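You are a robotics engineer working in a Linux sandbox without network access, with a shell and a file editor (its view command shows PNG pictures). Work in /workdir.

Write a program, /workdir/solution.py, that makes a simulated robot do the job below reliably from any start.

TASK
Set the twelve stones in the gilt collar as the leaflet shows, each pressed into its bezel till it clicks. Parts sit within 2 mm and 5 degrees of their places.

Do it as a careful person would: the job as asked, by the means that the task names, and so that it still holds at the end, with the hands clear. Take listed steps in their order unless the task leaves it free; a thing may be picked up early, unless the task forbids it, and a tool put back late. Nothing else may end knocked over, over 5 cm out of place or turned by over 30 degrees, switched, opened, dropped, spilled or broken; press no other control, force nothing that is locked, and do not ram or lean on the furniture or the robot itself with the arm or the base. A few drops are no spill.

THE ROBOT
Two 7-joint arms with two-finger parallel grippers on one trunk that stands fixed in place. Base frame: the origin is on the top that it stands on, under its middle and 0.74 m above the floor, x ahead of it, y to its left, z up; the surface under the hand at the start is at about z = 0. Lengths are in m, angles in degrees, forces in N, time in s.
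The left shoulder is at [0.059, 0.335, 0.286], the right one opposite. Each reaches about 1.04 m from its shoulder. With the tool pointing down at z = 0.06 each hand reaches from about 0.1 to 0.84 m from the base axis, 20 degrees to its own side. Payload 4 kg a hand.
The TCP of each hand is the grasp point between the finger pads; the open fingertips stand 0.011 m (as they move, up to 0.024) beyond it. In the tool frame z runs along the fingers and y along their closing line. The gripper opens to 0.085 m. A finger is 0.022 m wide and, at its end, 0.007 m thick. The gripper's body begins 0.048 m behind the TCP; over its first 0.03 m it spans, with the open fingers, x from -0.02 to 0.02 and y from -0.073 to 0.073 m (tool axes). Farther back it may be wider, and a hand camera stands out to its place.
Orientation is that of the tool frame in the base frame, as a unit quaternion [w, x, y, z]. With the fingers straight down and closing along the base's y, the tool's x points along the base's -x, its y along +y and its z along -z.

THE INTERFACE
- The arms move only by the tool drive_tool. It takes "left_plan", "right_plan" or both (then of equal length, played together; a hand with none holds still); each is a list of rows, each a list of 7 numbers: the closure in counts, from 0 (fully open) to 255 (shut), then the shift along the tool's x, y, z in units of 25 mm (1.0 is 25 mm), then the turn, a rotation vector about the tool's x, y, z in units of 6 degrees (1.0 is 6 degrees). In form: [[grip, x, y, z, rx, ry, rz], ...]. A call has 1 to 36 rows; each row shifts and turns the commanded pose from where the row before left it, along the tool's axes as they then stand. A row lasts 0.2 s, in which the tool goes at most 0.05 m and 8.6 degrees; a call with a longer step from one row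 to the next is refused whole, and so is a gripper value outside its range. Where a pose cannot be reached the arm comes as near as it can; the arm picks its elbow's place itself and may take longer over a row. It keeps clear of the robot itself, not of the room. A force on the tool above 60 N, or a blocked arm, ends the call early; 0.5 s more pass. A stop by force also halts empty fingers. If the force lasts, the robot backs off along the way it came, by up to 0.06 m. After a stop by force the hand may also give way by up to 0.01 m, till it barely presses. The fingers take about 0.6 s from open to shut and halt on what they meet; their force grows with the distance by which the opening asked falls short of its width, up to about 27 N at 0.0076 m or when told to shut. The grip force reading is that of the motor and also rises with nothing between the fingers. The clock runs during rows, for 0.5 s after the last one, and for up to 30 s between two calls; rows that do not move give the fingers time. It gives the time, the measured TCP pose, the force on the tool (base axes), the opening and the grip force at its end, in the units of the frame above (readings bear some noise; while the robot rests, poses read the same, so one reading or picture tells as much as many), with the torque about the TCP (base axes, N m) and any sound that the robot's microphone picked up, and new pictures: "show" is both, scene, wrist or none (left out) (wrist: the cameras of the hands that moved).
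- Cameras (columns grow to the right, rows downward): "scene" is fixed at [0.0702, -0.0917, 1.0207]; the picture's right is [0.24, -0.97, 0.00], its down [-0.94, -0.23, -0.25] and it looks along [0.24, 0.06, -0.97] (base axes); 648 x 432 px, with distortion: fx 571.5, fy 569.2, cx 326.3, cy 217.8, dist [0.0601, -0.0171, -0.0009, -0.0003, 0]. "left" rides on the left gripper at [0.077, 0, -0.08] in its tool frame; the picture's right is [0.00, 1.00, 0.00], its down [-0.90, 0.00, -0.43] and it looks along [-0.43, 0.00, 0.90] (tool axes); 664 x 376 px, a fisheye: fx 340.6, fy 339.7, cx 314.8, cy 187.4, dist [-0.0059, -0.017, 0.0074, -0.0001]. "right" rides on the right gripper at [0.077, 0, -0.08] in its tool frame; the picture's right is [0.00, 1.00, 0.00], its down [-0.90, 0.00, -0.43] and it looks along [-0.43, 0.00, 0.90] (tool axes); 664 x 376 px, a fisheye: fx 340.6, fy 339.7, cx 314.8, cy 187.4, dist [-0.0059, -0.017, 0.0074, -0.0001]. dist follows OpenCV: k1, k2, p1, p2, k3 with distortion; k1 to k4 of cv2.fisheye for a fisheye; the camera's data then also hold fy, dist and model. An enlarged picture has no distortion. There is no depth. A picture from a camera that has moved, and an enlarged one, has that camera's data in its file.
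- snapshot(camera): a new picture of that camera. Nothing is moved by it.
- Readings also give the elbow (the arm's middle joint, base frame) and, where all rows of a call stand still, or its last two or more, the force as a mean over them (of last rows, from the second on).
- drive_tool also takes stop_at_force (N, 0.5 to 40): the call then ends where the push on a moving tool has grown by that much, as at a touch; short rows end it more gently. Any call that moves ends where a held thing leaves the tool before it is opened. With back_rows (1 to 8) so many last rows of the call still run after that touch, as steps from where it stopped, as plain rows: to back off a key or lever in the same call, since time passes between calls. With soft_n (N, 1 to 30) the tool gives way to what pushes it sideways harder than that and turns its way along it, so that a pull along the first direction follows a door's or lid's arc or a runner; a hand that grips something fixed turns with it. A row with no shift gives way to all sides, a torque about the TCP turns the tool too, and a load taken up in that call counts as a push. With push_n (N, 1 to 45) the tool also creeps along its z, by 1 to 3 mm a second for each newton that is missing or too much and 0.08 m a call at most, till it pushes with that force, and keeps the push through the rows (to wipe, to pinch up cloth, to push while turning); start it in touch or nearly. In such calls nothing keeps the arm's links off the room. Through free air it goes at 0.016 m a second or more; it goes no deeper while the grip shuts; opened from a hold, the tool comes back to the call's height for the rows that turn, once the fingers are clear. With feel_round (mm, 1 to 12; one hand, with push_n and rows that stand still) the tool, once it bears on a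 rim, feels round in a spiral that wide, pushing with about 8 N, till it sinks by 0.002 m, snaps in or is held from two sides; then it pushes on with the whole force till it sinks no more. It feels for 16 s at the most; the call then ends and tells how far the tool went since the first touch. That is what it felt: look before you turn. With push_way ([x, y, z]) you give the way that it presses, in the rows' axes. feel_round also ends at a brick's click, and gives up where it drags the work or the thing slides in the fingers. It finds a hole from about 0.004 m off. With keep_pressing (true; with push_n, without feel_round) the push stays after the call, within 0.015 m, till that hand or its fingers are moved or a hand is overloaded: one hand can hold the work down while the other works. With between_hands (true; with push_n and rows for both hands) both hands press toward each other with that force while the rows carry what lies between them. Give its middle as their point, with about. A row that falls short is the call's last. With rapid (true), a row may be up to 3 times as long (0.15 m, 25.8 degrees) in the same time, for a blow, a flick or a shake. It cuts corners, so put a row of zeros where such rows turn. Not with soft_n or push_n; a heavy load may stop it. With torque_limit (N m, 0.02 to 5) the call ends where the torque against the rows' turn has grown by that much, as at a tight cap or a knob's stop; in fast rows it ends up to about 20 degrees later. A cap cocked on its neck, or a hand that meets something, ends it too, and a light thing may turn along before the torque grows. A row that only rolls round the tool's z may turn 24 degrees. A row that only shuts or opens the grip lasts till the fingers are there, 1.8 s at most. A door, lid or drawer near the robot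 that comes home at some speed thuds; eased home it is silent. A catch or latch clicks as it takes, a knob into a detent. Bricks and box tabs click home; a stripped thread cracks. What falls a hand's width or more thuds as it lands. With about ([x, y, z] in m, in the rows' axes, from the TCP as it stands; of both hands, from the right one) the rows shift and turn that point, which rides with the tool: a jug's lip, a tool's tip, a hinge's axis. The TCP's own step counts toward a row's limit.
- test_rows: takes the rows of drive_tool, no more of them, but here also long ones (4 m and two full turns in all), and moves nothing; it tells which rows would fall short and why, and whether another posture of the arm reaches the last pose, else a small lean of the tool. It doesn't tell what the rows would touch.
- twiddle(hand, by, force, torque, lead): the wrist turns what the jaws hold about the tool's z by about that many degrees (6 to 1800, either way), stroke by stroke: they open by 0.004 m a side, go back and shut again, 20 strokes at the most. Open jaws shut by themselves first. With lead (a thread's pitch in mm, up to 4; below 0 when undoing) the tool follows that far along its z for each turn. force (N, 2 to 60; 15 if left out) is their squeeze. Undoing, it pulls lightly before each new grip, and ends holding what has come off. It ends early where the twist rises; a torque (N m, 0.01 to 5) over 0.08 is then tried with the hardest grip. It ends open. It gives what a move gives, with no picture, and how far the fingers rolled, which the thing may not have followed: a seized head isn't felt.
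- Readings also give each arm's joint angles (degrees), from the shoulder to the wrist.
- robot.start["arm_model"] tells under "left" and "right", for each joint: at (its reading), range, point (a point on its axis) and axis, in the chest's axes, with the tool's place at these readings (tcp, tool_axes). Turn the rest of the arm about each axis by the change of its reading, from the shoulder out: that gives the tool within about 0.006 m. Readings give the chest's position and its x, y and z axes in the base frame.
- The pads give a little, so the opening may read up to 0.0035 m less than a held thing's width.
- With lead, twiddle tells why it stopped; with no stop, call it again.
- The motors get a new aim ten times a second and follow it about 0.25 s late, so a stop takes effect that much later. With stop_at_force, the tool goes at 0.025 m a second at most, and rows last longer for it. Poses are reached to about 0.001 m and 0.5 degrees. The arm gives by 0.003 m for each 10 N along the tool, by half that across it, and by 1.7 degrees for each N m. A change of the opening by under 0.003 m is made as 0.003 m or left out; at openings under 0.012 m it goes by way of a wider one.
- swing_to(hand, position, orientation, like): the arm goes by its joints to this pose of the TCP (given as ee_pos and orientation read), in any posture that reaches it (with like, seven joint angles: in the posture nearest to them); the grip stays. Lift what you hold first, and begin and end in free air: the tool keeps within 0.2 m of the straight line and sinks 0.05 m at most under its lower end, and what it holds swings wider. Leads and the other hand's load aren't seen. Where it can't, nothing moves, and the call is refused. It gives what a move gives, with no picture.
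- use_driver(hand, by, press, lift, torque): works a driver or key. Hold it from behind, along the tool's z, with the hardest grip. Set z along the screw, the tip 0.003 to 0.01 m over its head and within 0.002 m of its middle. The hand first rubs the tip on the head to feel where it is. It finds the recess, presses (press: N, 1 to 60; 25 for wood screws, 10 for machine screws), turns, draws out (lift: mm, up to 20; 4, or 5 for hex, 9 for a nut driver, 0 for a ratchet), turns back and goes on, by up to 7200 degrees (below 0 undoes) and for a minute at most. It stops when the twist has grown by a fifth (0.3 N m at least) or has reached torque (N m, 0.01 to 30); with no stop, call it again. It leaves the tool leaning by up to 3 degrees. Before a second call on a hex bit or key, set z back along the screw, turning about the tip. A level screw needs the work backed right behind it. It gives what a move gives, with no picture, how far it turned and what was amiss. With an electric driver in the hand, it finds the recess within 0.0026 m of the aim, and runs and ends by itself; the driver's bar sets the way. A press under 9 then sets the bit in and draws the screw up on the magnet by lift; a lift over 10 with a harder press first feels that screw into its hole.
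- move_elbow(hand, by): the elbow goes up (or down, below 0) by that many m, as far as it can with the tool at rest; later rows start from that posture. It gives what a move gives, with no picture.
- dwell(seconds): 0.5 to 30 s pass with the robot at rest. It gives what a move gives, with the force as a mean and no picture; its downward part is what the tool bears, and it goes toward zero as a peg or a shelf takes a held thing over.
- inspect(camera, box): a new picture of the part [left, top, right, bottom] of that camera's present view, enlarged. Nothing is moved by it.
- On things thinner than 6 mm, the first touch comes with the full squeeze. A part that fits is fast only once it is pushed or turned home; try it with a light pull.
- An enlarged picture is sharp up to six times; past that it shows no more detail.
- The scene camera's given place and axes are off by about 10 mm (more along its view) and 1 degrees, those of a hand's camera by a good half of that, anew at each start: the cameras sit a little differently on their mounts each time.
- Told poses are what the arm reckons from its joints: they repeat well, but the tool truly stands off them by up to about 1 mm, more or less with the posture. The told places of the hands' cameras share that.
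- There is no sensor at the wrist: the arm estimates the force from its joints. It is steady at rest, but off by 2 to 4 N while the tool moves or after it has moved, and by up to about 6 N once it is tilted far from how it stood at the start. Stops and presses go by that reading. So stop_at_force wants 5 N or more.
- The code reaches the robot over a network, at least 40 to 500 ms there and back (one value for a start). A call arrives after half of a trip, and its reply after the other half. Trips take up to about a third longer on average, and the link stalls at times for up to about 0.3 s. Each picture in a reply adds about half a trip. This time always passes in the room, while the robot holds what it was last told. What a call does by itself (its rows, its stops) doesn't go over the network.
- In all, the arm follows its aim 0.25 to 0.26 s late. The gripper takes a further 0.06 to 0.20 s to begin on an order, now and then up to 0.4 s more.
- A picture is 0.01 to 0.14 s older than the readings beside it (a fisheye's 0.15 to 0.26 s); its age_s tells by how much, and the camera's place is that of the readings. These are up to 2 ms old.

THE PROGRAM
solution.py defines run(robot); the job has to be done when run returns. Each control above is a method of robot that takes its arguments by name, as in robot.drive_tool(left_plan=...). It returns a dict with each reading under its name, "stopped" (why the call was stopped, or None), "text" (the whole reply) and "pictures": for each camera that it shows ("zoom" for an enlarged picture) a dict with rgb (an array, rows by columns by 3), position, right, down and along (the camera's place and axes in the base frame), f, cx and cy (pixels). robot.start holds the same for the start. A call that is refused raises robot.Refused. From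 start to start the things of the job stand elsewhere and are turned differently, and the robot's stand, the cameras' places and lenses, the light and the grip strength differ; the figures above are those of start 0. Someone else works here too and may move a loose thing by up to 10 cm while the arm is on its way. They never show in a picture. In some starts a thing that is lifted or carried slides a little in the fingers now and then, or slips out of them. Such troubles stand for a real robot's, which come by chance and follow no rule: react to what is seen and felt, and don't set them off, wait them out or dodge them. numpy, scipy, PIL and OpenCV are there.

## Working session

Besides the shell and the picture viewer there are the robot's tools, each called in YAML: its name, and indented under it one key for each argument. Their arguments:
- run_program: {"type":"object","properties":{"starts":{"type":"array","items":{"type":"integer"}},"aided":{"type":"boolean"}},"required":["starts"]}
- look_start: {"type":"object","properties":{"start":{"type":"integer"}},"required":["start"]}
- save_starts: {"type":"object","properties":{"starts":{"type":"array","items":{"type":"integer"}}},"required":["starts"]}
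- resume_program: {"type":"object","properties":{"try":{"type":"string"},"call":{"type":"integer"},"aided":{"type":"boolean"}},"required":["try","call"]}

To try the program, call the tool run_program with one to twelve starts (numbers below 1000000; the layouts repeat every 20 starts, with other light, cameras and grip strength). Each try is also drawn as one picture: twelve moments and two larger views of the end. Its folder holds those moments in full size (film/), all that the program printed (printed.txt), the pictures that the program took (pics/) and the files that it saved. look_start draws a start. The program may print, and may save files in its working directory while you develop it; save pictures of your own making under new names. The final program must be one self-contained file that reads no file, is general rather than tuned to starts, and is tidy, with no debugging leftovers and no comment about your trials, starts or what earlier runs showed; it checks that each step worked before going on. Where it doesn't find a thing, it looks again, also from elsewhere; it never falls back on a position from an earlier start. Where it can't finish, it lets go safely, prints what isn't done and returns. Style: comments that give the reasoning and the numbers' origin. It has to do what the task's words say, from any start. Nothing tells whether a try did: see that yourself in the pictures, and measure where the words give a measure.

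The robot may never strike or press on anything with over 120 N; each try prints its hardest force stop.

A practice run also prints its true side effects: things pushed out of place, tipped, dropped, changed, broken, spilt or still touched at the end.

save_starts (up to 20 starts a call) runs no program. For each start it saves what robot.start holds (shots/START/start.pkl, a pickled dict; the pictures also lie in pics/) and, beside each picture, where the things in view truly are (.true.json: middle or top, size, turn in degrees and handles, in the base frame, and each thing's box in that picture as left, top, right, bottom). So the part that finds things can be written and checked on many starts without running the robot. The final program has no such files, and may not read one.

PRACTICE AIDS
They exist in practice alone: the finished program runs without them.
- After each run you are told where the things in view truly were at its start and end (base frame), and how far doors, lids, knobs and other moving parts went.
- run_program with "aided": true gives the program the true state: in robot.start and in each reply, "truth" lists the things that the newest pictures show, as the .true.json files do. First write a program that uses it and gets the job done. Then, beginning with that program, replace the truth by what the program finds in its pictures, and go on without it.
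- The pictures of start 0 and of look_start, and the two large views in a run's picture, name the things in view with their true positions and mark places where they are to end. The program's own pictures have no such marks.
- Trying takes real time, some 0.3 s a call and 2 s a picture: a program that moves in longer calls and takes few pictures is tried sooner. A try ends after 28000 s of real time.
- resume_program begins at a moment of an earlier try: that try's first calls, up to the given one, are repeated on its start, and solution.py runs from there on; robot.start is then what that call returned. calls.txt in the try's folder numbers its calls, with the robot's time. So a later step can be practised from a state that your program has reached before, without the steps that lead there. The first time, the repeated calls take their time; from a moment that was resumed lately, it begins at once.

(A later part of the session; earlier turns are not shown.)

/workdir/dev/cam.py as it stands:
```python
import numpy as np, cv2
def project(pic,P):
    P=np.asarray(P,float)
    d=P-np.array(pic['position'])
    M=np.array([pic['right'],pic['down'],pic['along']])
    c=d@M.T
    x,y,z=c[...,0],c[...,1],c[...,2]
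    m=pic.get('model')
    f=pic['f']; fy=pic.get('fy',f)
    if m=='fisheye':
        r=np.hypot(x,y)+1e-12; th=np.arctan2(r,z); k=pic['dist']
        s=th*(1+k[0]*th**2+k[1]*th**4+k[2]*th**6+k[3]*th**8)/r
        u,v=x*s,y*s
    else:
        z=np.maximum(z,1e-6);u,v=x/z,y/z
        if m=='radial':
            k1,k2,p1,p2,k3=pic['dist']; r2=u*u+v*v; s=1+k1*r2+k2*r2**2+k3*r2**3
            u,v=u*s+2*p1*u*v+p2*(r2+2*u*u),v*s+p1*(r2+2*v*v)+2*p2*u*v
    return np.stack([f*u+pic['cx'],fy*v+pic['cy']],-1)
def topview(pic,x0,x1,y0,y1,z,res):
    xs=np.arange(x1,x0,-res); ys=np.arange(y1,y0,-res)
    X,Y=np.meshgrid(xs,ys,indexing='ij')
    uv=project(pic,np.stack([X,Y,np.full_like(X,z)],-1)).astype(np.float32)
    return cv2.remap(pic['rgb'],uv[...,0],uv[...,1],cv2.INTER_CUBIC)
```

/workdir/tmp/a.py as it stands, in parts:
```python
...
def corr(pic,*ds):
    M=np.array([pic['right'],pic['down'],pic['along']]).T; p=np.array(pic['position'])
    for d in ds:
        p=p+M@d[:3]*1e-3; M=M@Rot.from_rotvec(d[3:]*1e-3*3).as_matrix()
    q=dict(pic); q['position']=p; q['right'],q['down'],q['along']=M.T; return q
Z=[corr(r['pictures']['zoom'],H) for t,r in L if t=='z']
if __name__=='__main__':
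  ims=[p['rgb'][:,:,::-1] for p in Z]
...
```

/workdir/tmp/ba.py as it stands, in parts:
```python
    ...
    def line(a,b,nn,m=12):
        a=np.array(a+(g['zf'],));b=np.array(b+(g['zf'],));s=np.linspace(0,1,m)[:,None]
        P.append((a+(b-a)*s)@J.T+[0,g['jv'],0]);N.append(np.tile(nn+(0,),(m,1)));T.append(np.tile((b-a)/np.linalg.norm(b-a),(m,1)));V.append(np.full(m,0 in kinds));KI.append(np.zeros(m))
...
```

View /workdir/tmp/a.png

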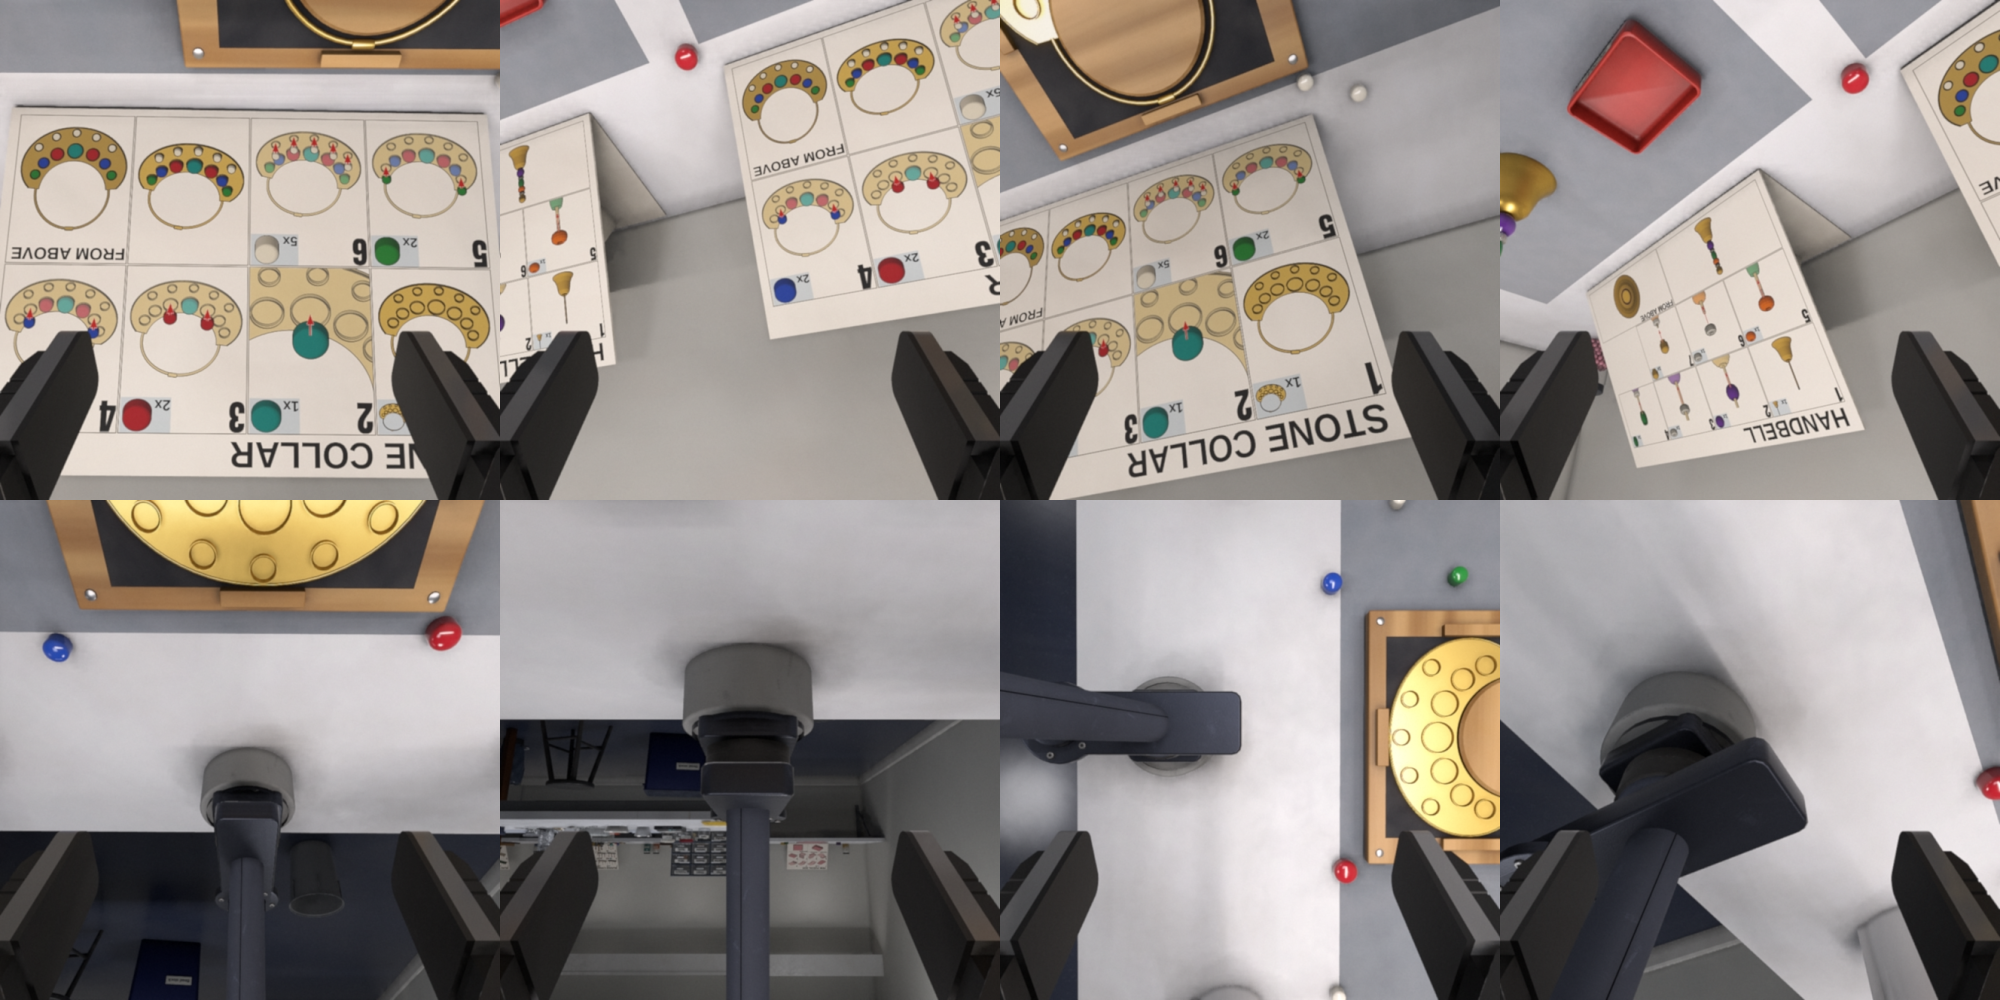

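View /workdir/tmp/b.png

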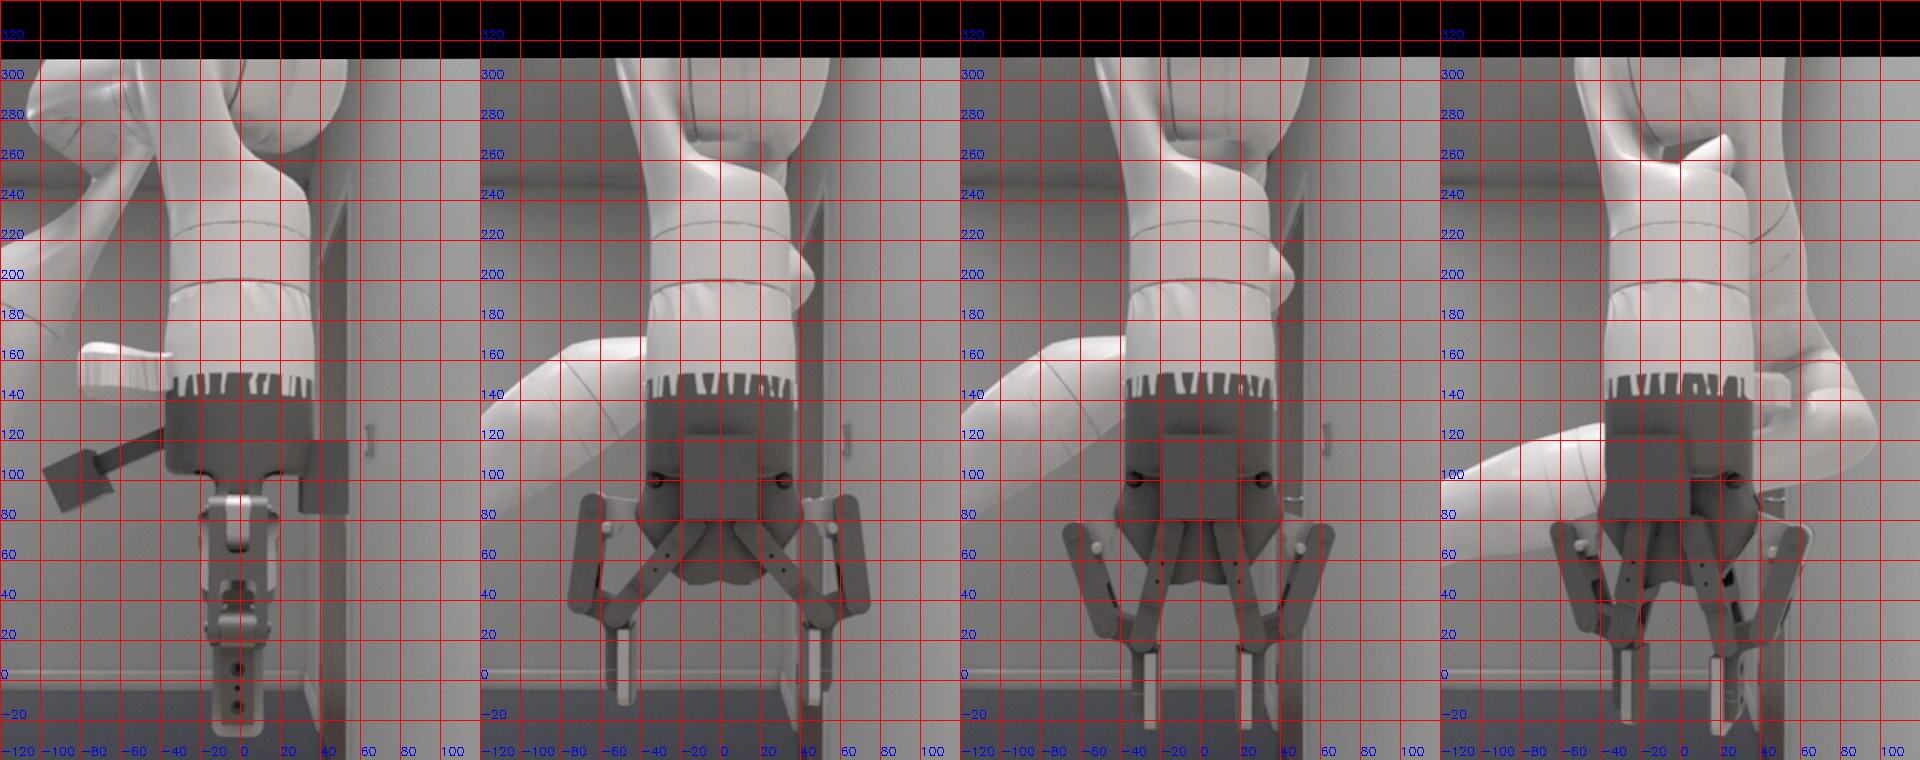

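```bash
cd /workdir; cat > tmp/b.py <<'E'
from a import *
def plane(p,o,e1,e2,r1,r2,res,step):
    A,Bq=np.meshgrid(np.arange(r1[0],r1[1],res),np.arange(r2[1],r2[0],-res))
    uv=project(p,np.array(o)+A[...,None]*np.array(e1)+Bq[...,None]*np.array(e2)).astype(np.float32)
    im=cv2.remap(p['rgb'][:,:,::-1],uv[...,0],uv[...,1],cv2.INTER_CUBIC)
    return im
def grid(im,r1,r2,res,step,g=1):
    im=(255*(im/255.)**g).astype(np.uint8)
    for a in np.arange(np.ceil(r1[0]/step)*step,r1[1],step):
        k=int(round((a-r1[0])/res)); cv2.line(im,(k,0),(k,im.shape[0]),(0,0,255),1); cv2.putText(im,str(int(round(a*1000))),(k,im.shape[0]-4),0,0.4,(255,0,0))
    for a in np.arange(np.ceil(r2[0]/step)*step,r2[1],step):
        k=int(round((r2[1]-a)/res)); cv2.line(im,(0,k),(im.shape[1],k),(0,0,255),1); cv2.putText(im,str(int(round(a*1000))),(0,k-2),0,0.4,(255,0,0))
    return im
def ray(p,u,v):
    d=p['along']+p['right']*(u-p['cx'])/p['f']+p['down']*(v-p['cy'])/p['f']; return d/np.linalg.norm(d)
def tri(obs):
    A=np.zeros((3,3));b=np.zeros(3)
    for k,u,v in obs:
        u=(u%500)*664/500; v=(v%500)*664/500
        d=ray(Z[k],u,v); M=np.eye(3)-np.outer(d,d); A+=M; b+=M@Z[k]['position']
    return np.linalg.solve(A,b).round(4)
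def onz(k,u,v,z=0):
    u=(u%500)*664/500; v=(v%500)*664/500
    d=ray(Z[k],u,v); return (Z[k]['position']+d*(z-Z[k]['position'][2])/d[2]).round(4)
if __name__=='__main__':
  print('plate top corner y-',tri([(6,1241,753),(7,1808,822),(5,793,794)]))
  print('plate top corner y+',tri([(6,1241,693),(7,1775,762),(5,702,794)]))
  print('plate low corner y+',tri([(7,1760,738),(5,703,763)]))
  print('base front',onz(5,748,642),onz(4,247,747))
  print('wall foot',onz(1,690,211),onz(1,740,200),onz(2,1385,252),onz(2,1490,218),onz(3,1870,230))
  print('leaflet foot',onz(0,17,106),onz(0,488,115),onz(1,724,65),onz(2,1313,115))
  print('teal icon',tri([(0,266,415),(2,1155,422)]),'green icon',tri([(0,386,250),(2,1244,248)]),'red icon',tri([(0,136,415),(1,891,270)]), 'teal big',tri([(0,310,340),(2,1187,343)]))
  print('2nd leaflet',onz(1,590,114),onz(3,1760,168),onz(3,1588,291),tri([(1,616,364),(3,1864,429)]))
  print('board',[onz(0,187,67,0.0155),onz(2,1063,159,.0155),onz(2,1307,63,.0155),onz(4,81,608,.0155),onz(4,444,610,.0155)])
  r1=(-0.2,0.12);r2=(-0.02,0.3)
  a=grid(plane(Z[7],(0,0,0),(1,0,0),(0,0,1),r1,r2,0.0005,0.02),r1,r2,0.0005,0.02,.6)
  r1=(-0.16,0.16)
  b=grid(plane(Z[5],(0,0,0),(0,1,0),(0,0,1),r1,r2,0.0005,0.02),r1,r2,0.0005,0.02,.6)
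  d=pickle.load(open('/workdir/shots/8/start.pkl','rb'))['pictures']['scene'];r1=(-0.35,0.29);r2=(-0.04,0.6)
  c=grid(plane(d,(0,0,0),(1,0,0),(0,0,1),r1,r2,0.001,0.02),r1,r2,0.001,0.05,.6)
  cv2.imwrite('/workdir/tmp/b.png',np.hstack([a[:640],b[:640],c[:640]]))
E
cd tmp; python3 b.py
```

```text
plate top corner y- [ 0.0732 -0.0245  0.1063]
plate top corner y+ [0.0757 0.0237 0.1089]
plate low corner y+ [0.072  0.0247 0.09  ]
base front [ 0.0477 -0.0001  0.    ] [0.0482 0.0005 0.    ]
wall foot [ 0.6973 -0.4401  0.    ] [ 0.7016 -0.3586  0.    ] [0.7053 0.1599 0.    ] [0.698  0.2858 0.    ] [ 0.698  -0.4529  0.    ]
leaflet foot [ 0.5021 -0.2997  0.    ] [0.5084 0.1225 0.    ] [ 0.5019 -0.3016  0.    ] [0.5068 0.1184 0.    ]
teal icon [ 0.6291 -0.0787  0.2264] green icon [0.5655 0.0225 0.111 ] red icon [ 0.6275 -0.1794  0.2274] teal big [ 0.6005 -0.0431  0.1763]
2nd leaflet [ 0.5027 -0.4808  0.    ] [ 0.5021 -0.4803  0.    ] [ 0.5029 -0.8996  0.    ] [ 0.6515 -0.481   0.2636]
board [array([ 0.4581, -0.1419,  0.0155]), array([ 0.4565, -0.1395,  0.0155]), array([0.4537, 0.1247, 0.0155]), array([0.207 , 0.1225, 0.0155]), array([ 0.2077, -0.1439,  0.0155])]
```

View /workdir/tmp/b.png

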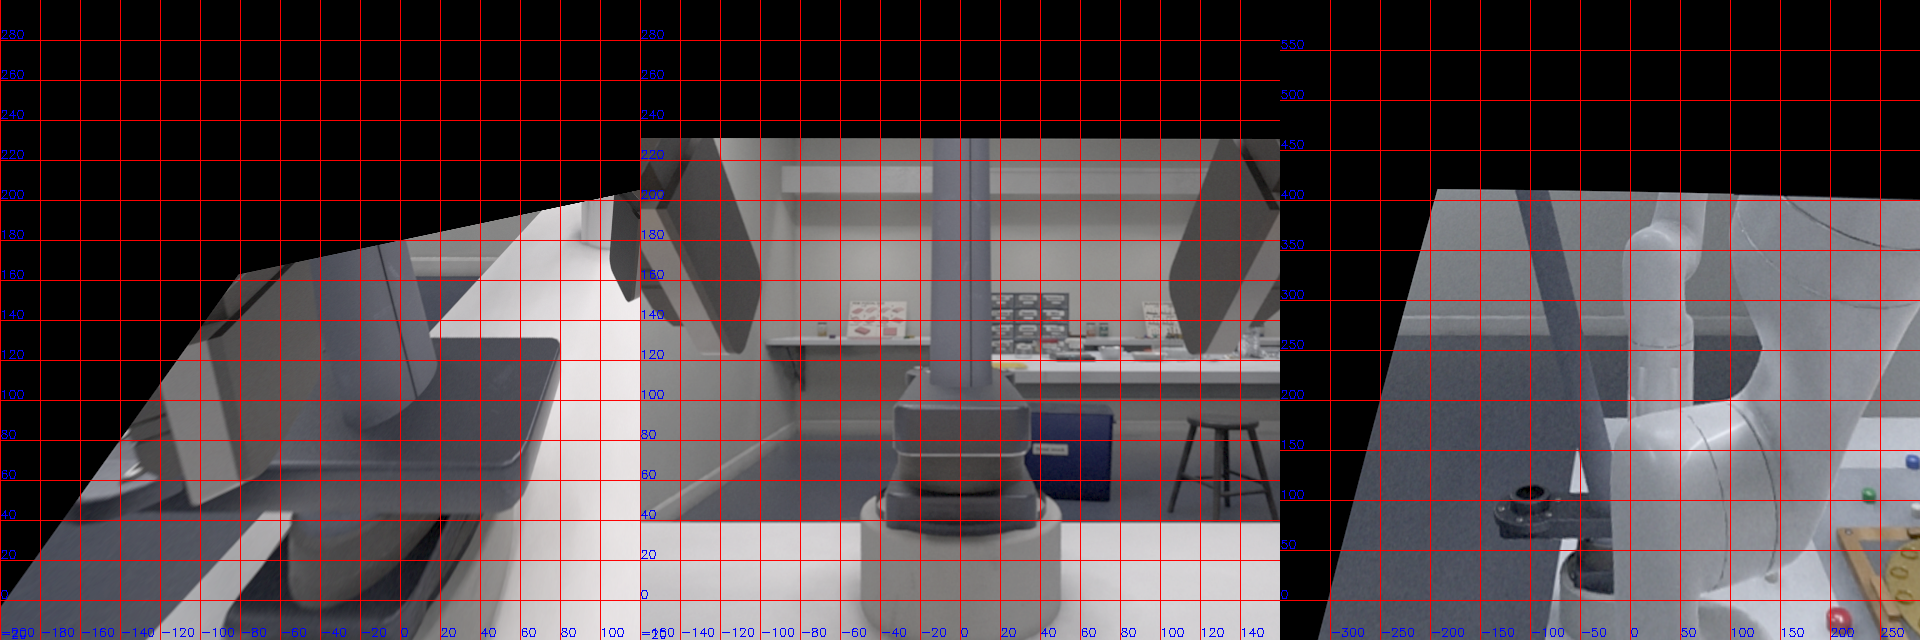

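```bash
cd /workdir; cat > tmp/c.py <<'E'
from a import *
from scipy.optimize import least_squares
from scipy.ndimage import map_coordinates, gaussian_filter
np.set_printoptions(precision=3, suppress=True, linewidth=160)
L=pickle.load(open('/workdir/runs/005_start0/log.pkl','rb'))
V=[corr(r['pictures']['zoom'],H) for t,r in L if t in('pre','pre2')]
S=[((0.373,-0.195),0.0105),((0.328,-0.184),0.0075),((0.476,-0.336),0.0125)]
a=np.linspace(0,2*np.pi,96,endpoint=False); ring=np.stack([np.cos(a),np.sin(a),0*a],1)
th=np.linspace(0,2*np.pi,64,endpoint=False); N=np.stack([np.cos(th),np.sin(th)],1)
def surf(c,r,g):
    hc,dome,ch,pw=g
    prof=[(r-ch*1e-3,0),(r,abs(ch)*1e-3)]+[(r*np.cos(t)**pw,hc*1e-3+dome*r*np.sin(t)) for t in np.linspace(0,1.5,14)]
    return np.concatenate([ring*a+[0,0,z] for a,z in prof])+c
def outline(p,c,r,g):
    uv=project(p,surf(c,r,g)); return uv[(uv@N.T).argmax(0)]
x=np.array([10.5,0.5,0.1,1]+[0]*9+[0,0,0],float)
for rng in (12,8,5,3,3):
    M=[]
    for k,p in enumerate(V):
        j=k//2; c=np.r_[S[j][0],0]+x[4+3*j:7+3*j]*1e-3; uv=outline(p,c,S[j][1]+x[13+j]*1e-3,x[:4])
        im=gaussian_filter(np.log(p['rgb']+12.),(1,1,0)); s=np.arange(-rng,rng+.1,.25); Q=uv[:,None]+N[:,None]*s[None,:,None]
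        pr=np.stack([map_coordinates(im[...,i],[Q[...,1],Q[...,0]],order=1) for i in range(3)],-1); g=np.linalg.norm(np.gradient(pr,axis=1),axis=-1)
        M.append(uv+N*s[g.argmax(1)][:,None])
    def res(x):
        r=[]
        for k,p in enumerate(V):
            j=k//2; c=np.r_[S[j][0],0]+x[4+3*j:7+3*j]*1e-3
            r.append(((outline(p,c,S[j][1]+x[13+j]*1e-3,x[:4])-M[k])*N).sum(1))
        return np.concatenate(r+[x[6:13:3]*2,x[13:]*3])
    o=least_squares(res,x,loss='cauchy',f_scale=0.7,diff_step=None,x_scale=1); x=o.x; print(x,np.median(abs(o.fun)))
ims=[]
for k,p in enumerate(V):
    j=k//2; c=np.r_[S[j][0],0]+x[4+3*j:7+3*j]*1e-3; im=p['rgb'][:,:,::-1].copy()
    for u,v in outline(p,c,S[j][1]+x[13+j]*1e-3,x[:4]): cv2.circle(im,(int(u*16),int(v*16)),20,(0,255,0),-1,cv2.LINE_AA,4)
    ims.append(im[150:])
cv2.imwrite('/workdir/tmp/b.png',np.vstack([np.hstack(ims[i::2]) for i in (0,1)]))
E
cd tmp; python3 c.py
```

```text
[ 9.547  0.426 -0.031  0.88   1.149  0.802 -0.692  1.353  0.715 -0.469 -1.49   0.599  3.342  0.129  0.148 -0.219] 1.589776338573159
[ 9.795  0.591 -0.018  1.283  2.929  1.093 -3.57   2.794  1.016 -2.623 -1.356  0.729  2.798  0.268  0.144 -0.346] 0.6849895810301921
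[ 9.716  0.698 -0.11   1.532  2.958  1.101 -3.562  2.925  1.023 -2.751 -1.073  0.566  2.315  0.194  0.112 -0.415] 0.823426497922317
[ 9.601  0.759 -0.131  1.591  2.898  1.103 -3.482  3.079  1.022 -2.943 -0.78   0.52   1.808  0.164  0.119 -0.399] 0.7097386007055508
[ 9.508  0.776 -0.124  1.599  2.758  1.1   -3.24   3.069  1.018 -2.903 -0.762  0.518  1.792  0.152  0.138 -0.388] 0.7489172917972134
```

View /workdir/tmp/b.png

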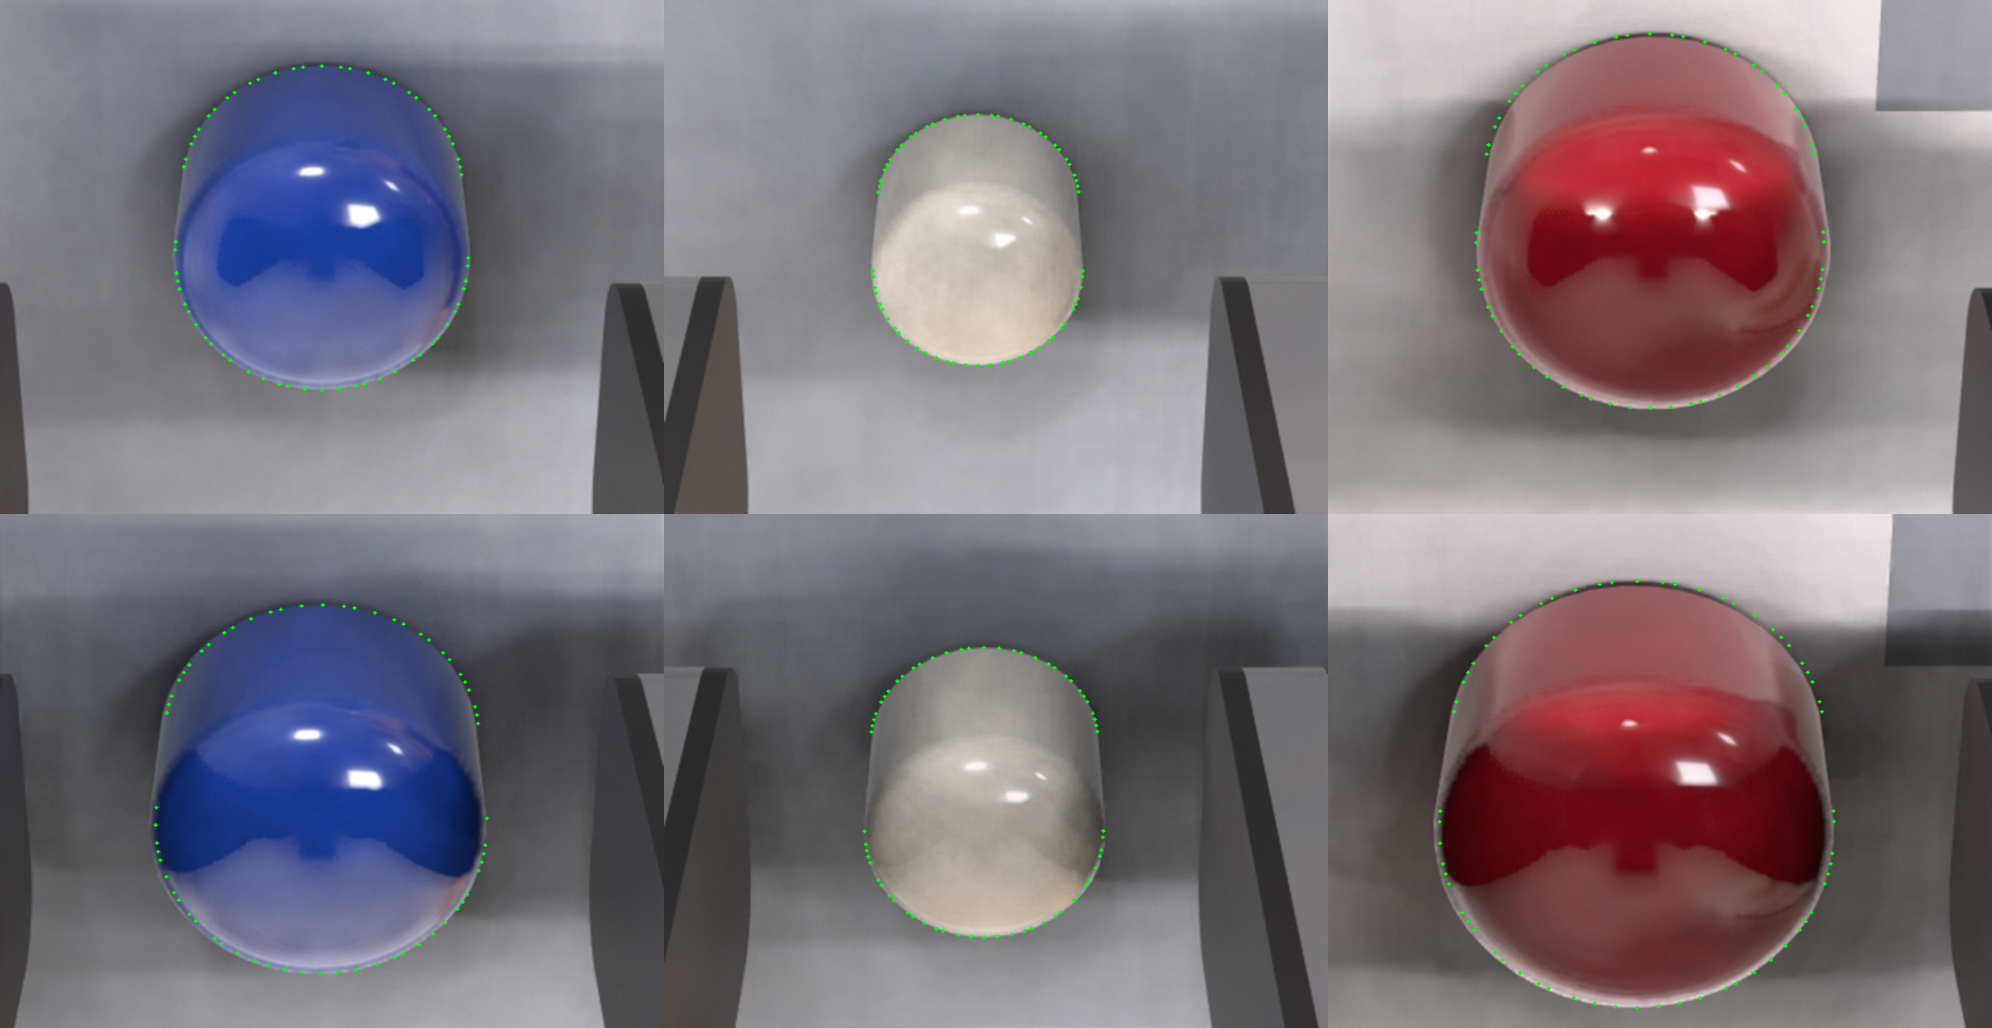

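```bash
cd /workdir; ls -la . dev tmp runs shots | head -120; cat dev/base.py; cat dev/cam.py
```

```text
.:
total 40
drwxr-xr-x  8 agent agent 4096 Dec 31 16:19 .
drwxr-xr-x 22 root  root  4096 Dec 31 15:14 ..
drwxr-xr-x  2 agent agent 4096 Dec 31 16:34 dev
drwxr-xr-x  2 agent agent 4096 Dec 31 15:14 pics
drwxr-xr-x  7 agent agent 4096 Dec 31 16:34 runs
drwxr-xr-x 22 agent agent 4096 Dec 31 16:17 shots
-rw-r--r--  1 agent agent 3603 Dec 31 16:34 solution.py
drwxr-xr-x  3 agent agent 4096 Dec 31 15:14 start0
drwxr-xr-x  2 agent agent 4096 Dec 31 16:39 tmp
-rw-r--r--  1 agent agent  427 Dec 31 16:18 tools_mont.py

dev:
total 32
drwxr-xr-x 2 agent agent 4096 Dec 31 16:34 .
drwxr-xr-x 8 agent agent 4096 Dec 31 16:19 ..
-rw-r--r-- 1 agent agent 2151 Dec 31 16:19 base.py
-rw-r--r-- 1 agent agent  993 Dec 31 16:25 cam.py
-rw-r--r-- 1 agent agent 1190 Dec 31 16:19 e1.py
-rw-r--r-- 1 agent agent 1659 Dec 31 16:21 e2.py
-rw-r--r-- 1 agent agent 1982 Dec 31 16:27 e3.py
-rw-r--r-- 1 agent agent 1452 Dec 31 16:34 e4.py

runs:
total 28
drwxr-xr-x 7 agent agent 4096 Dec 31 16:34 .
drwxr-xr-x 8 agent agent 4096 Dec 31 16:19 ..
drwxr-xr-x 3 agent agent 4096 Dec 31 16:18 002_start1
drwxr-xr-x 4 agent agent 4096 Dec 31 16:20 003_start0
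drwxr-xr-x 4 agent agent 4096 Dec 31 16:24 004_start0
drwxr-xr-x 4 agent agent 4096 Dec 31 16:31 005_start0
drwxr-xr-x 4 agent agent 4096 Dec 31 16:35 006_start0

shots:
total 88
drwxr-xr-x 22 agent agent 4096 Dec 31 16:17 .
drwxr-xr-x  8 agent agent 4096 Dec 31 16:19 ..
drwxr-xr-x  3 agent agent 4096 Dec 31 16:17 0
drwxr-xr-x  3 agent agent 4096 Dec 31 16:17 1
drwxr-xr-x  3 agent agent 4096 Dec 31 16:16 10
drwxr-xr-x  3 agent agent 4096 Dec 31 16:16 11
drwxr-xr-x  3 agent agent 4096 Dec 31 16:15 12
drwxr-xr-x  3 agent agent 4096 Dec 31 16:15 13
drwxr-xr-x  3 agent agent 4096 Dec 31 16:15 14
drwxr-xr-x  3 agent agent 4096 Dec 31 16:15 15
drwxr-xr-x  3 agent agent 4096 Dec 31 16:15 16
drwxr-xr-x  3 agent agent 4096 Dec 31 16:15 17
drwxr-xr-x  3 agent agent 4096 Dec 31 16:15 18
drwxr-xr-x  3 agent agent 4096 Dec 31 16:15 19
drwxr-xr-x  3 agent agent 4096 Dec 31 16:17 2
drwxr-xr-x  3 agent agent 4096 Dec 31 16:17 3
drwxr-xr-x  3 agent agent 4096 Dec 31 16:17 4
drwxr-xr-x  3 agent agent 4096 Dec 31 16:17 5
drwxr-xr-x  3 agent agent 4096 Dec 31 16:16 6
drwxr-xr-x  3 agent agent 4096 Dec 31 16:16 7
drwxr-xr-x  3 agent agent 4096 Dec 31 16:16 8
drwxr-xr-x  3 agent agent 4096 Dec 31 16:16 9

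tmp:
total 18528
drwxr-xr-x 2 agent agent    4096 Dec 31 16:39 .
drwxr-xr-x 8 agent agent    4096 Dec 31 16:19 ..
-rw-r--r-- 1 agent agent 2329101 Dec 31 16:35 a.png
-rw-r--r-- 1 agent agent    1611 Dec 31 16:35 a.py
-rw-r--r-- 1 agent agent 1992196 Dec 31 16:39 b.png
-rw-r--r-- 1 agent agent    2709 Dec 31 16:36 b.py
-rw-r--r-- 1 agent agent    1841 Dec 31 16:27 ba.pkl
-rw-r--r-- 1 agent agent    4998 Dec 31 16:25 ba.py
-rw-r--r-- 1 agent agent    2105 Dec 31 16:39 c.py
-rw-r--r-- 1 agent agent    1595 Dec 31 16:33 kin.py
-rw-r--r-- 1 agent agent 2742640 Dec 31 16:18 m0.png
-rw-r--r-- 1 agent agent 3073959 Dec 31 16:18 m12.png
-rw-r--r-- 1 agent agent 3031662 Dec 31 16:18 m16.png
-rw-r--r-- 1 agent agent 2966868 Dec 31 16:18 m4.png
-rw-r--r-- 1 agent agent 2782179 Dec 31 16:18 m8.png
import numpy as np, cv2, pickle, time
from scipy.spatial.transform import Rotation as Rot
np.set_printoptions(precision=4, suppress=True, linewidth=160)
def q2R(q): return Rot.from_quat([q[1],q[2],q[3],q[0]]).as_matrix()
def R2q(R):
    x,y,z,w=Rot.from_matrix(R).as_quat(); return [float(w),float(x),float(y),float(z)]
DOWN=np.diag([-1.,1,-1])
def down(yaw=0,pitch=0,roll=0):
    return Rot.from_euler('z',yaw,degrees=True).as_matrix()@DOWN@Rot.from_euler('y',pitch,degrees=True).as_matrix()@Rot.from_euler('x',roll,degrees=True).as_matrix()
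class B:
    def __init__(s,robot):
        s.r=robot; s.last=robot.start; s.grip={'left':0,'right':0}; s.log=[]
    def pose(s,h): return np.array(s.last[h+'_ee_pos']), q2R(s.last[h+'_orientation'])
    def rows(s,h,p,R,step=0.045,ang=8,frm=None):
        p0,R0=frm or s.pose(h)
        rv=Rot.from_matrix(R0.T@R).as_rotvec()
        n=int(max(1,np.ceil(np.linalg.norm(p-p0)/step),np.ceil(np.degrees(np.linalg.norm(rv))/ang)))
        out=[];Rk=R0
        for k in range(n):
            out.append([s.grip[h]]+list(map(float,Rk.T@(p-p0)/n/0.025))+list(map(float,np.degrees(rv)/n/6)))
            Rk=Rk@Rot.from_rotvec(rv/n).as_matrix()
        return out
    def drive(s,h,rows,**k):
        s.last=s.r.drive_tool(**{h+'_plan':rows},**k); return s.last
    def move(s,h,p,R,step=0.045,ang=8,**k):
        rows=s.rows(h,np.array(p,float),R,step,ang)
        for i in range(0,len(rows),36):
            r=s.drive(h,rows[i:i+36],**k)
            if r['stopped']: break
        p1,R1=s.pose(h)
        print('move',h,np.array(p),'err',(p1-p)*1000,np.degrees(Rot.from_matrix(R.T@R1).as_rotvec()),'F',r[h+'_ft_force'],'q',r[h+'_joint angles'],r['stopped'])
        return r
    def setgrip(s,h,g,n=1):
        s.grip[h]=g
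        r=s.drive(h,[[g,0,0,0,0,0,0]]*n); print('grip',g,r[h+'_width'],r[h+'_finger_force']); return r
    def keep(s,r,tag=''):
        s.log.append((tag,r)); return r
    def snap(s,c,tag=''): return s.keep(s.r.snapshot(camera=c),tag)
    def insp(s,c,box,tag=''): return s.keep(s.r.inspect(camera=c,box=[int(b) for b in box]),tag)
    def save(s): pickle.dump(s.log,open('log.pkl','wb'))
import numpy as np, cv2
def project(pic,P):
    P=np.asarray(P,float)
    d=P-np.array(pic['position'])
    M=np.array([pic['right'],pic['down'],pic['along']])
    c=d@M.T
    x,y,z=c[...,0],c[...,1],c[...,2]
    m=pic.get('model')
    f=pic['f']; fy=pic.get('fy',f)
    if m=='fisheye':
        r=np.hypot(x,y)+1e-12; th=np.arctan2(r,z); k=pic['dist']
        s=th*(1+k[0]*th**2+k[1]*th**4+k[2]*th**6+k[3]*th**8)/r
        u,v=x*s,y*s
    else:
        z=np.maximum(z,1e-6);u,v=x/z,y/z
        if m=='radial':
            k1,k2,p1,p2,k3=pic['dist']; r2=u*u+v*v; s=1+k1*r2+k2*r2**2+k3*r2**3
            u,v=u*s+2*p1*u*v+p2*(r2+2*u*u),v*s+p1*(r2+2*v*v)+2*p2*u*v
    return np.stack([f*u+pic['cx'],fy*v+pic['cy']],-1)
def topview(pic,x0,x1,y0,y1,z,res):
    xs=np.arange(x1,x0,-res); ys=np.arange(y1,y0,-res)
    X,Y=np.meshgrid(xs,ys,indexing='ij')
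    uv=project(pic,np.stack([X,Y,np.full_like(X,z)],-1)).astype(np.float32)
    return cv2.remap(pic['rgb'],uv[...,0],uv[...,1],cv2.INTER_CUBIC)
```

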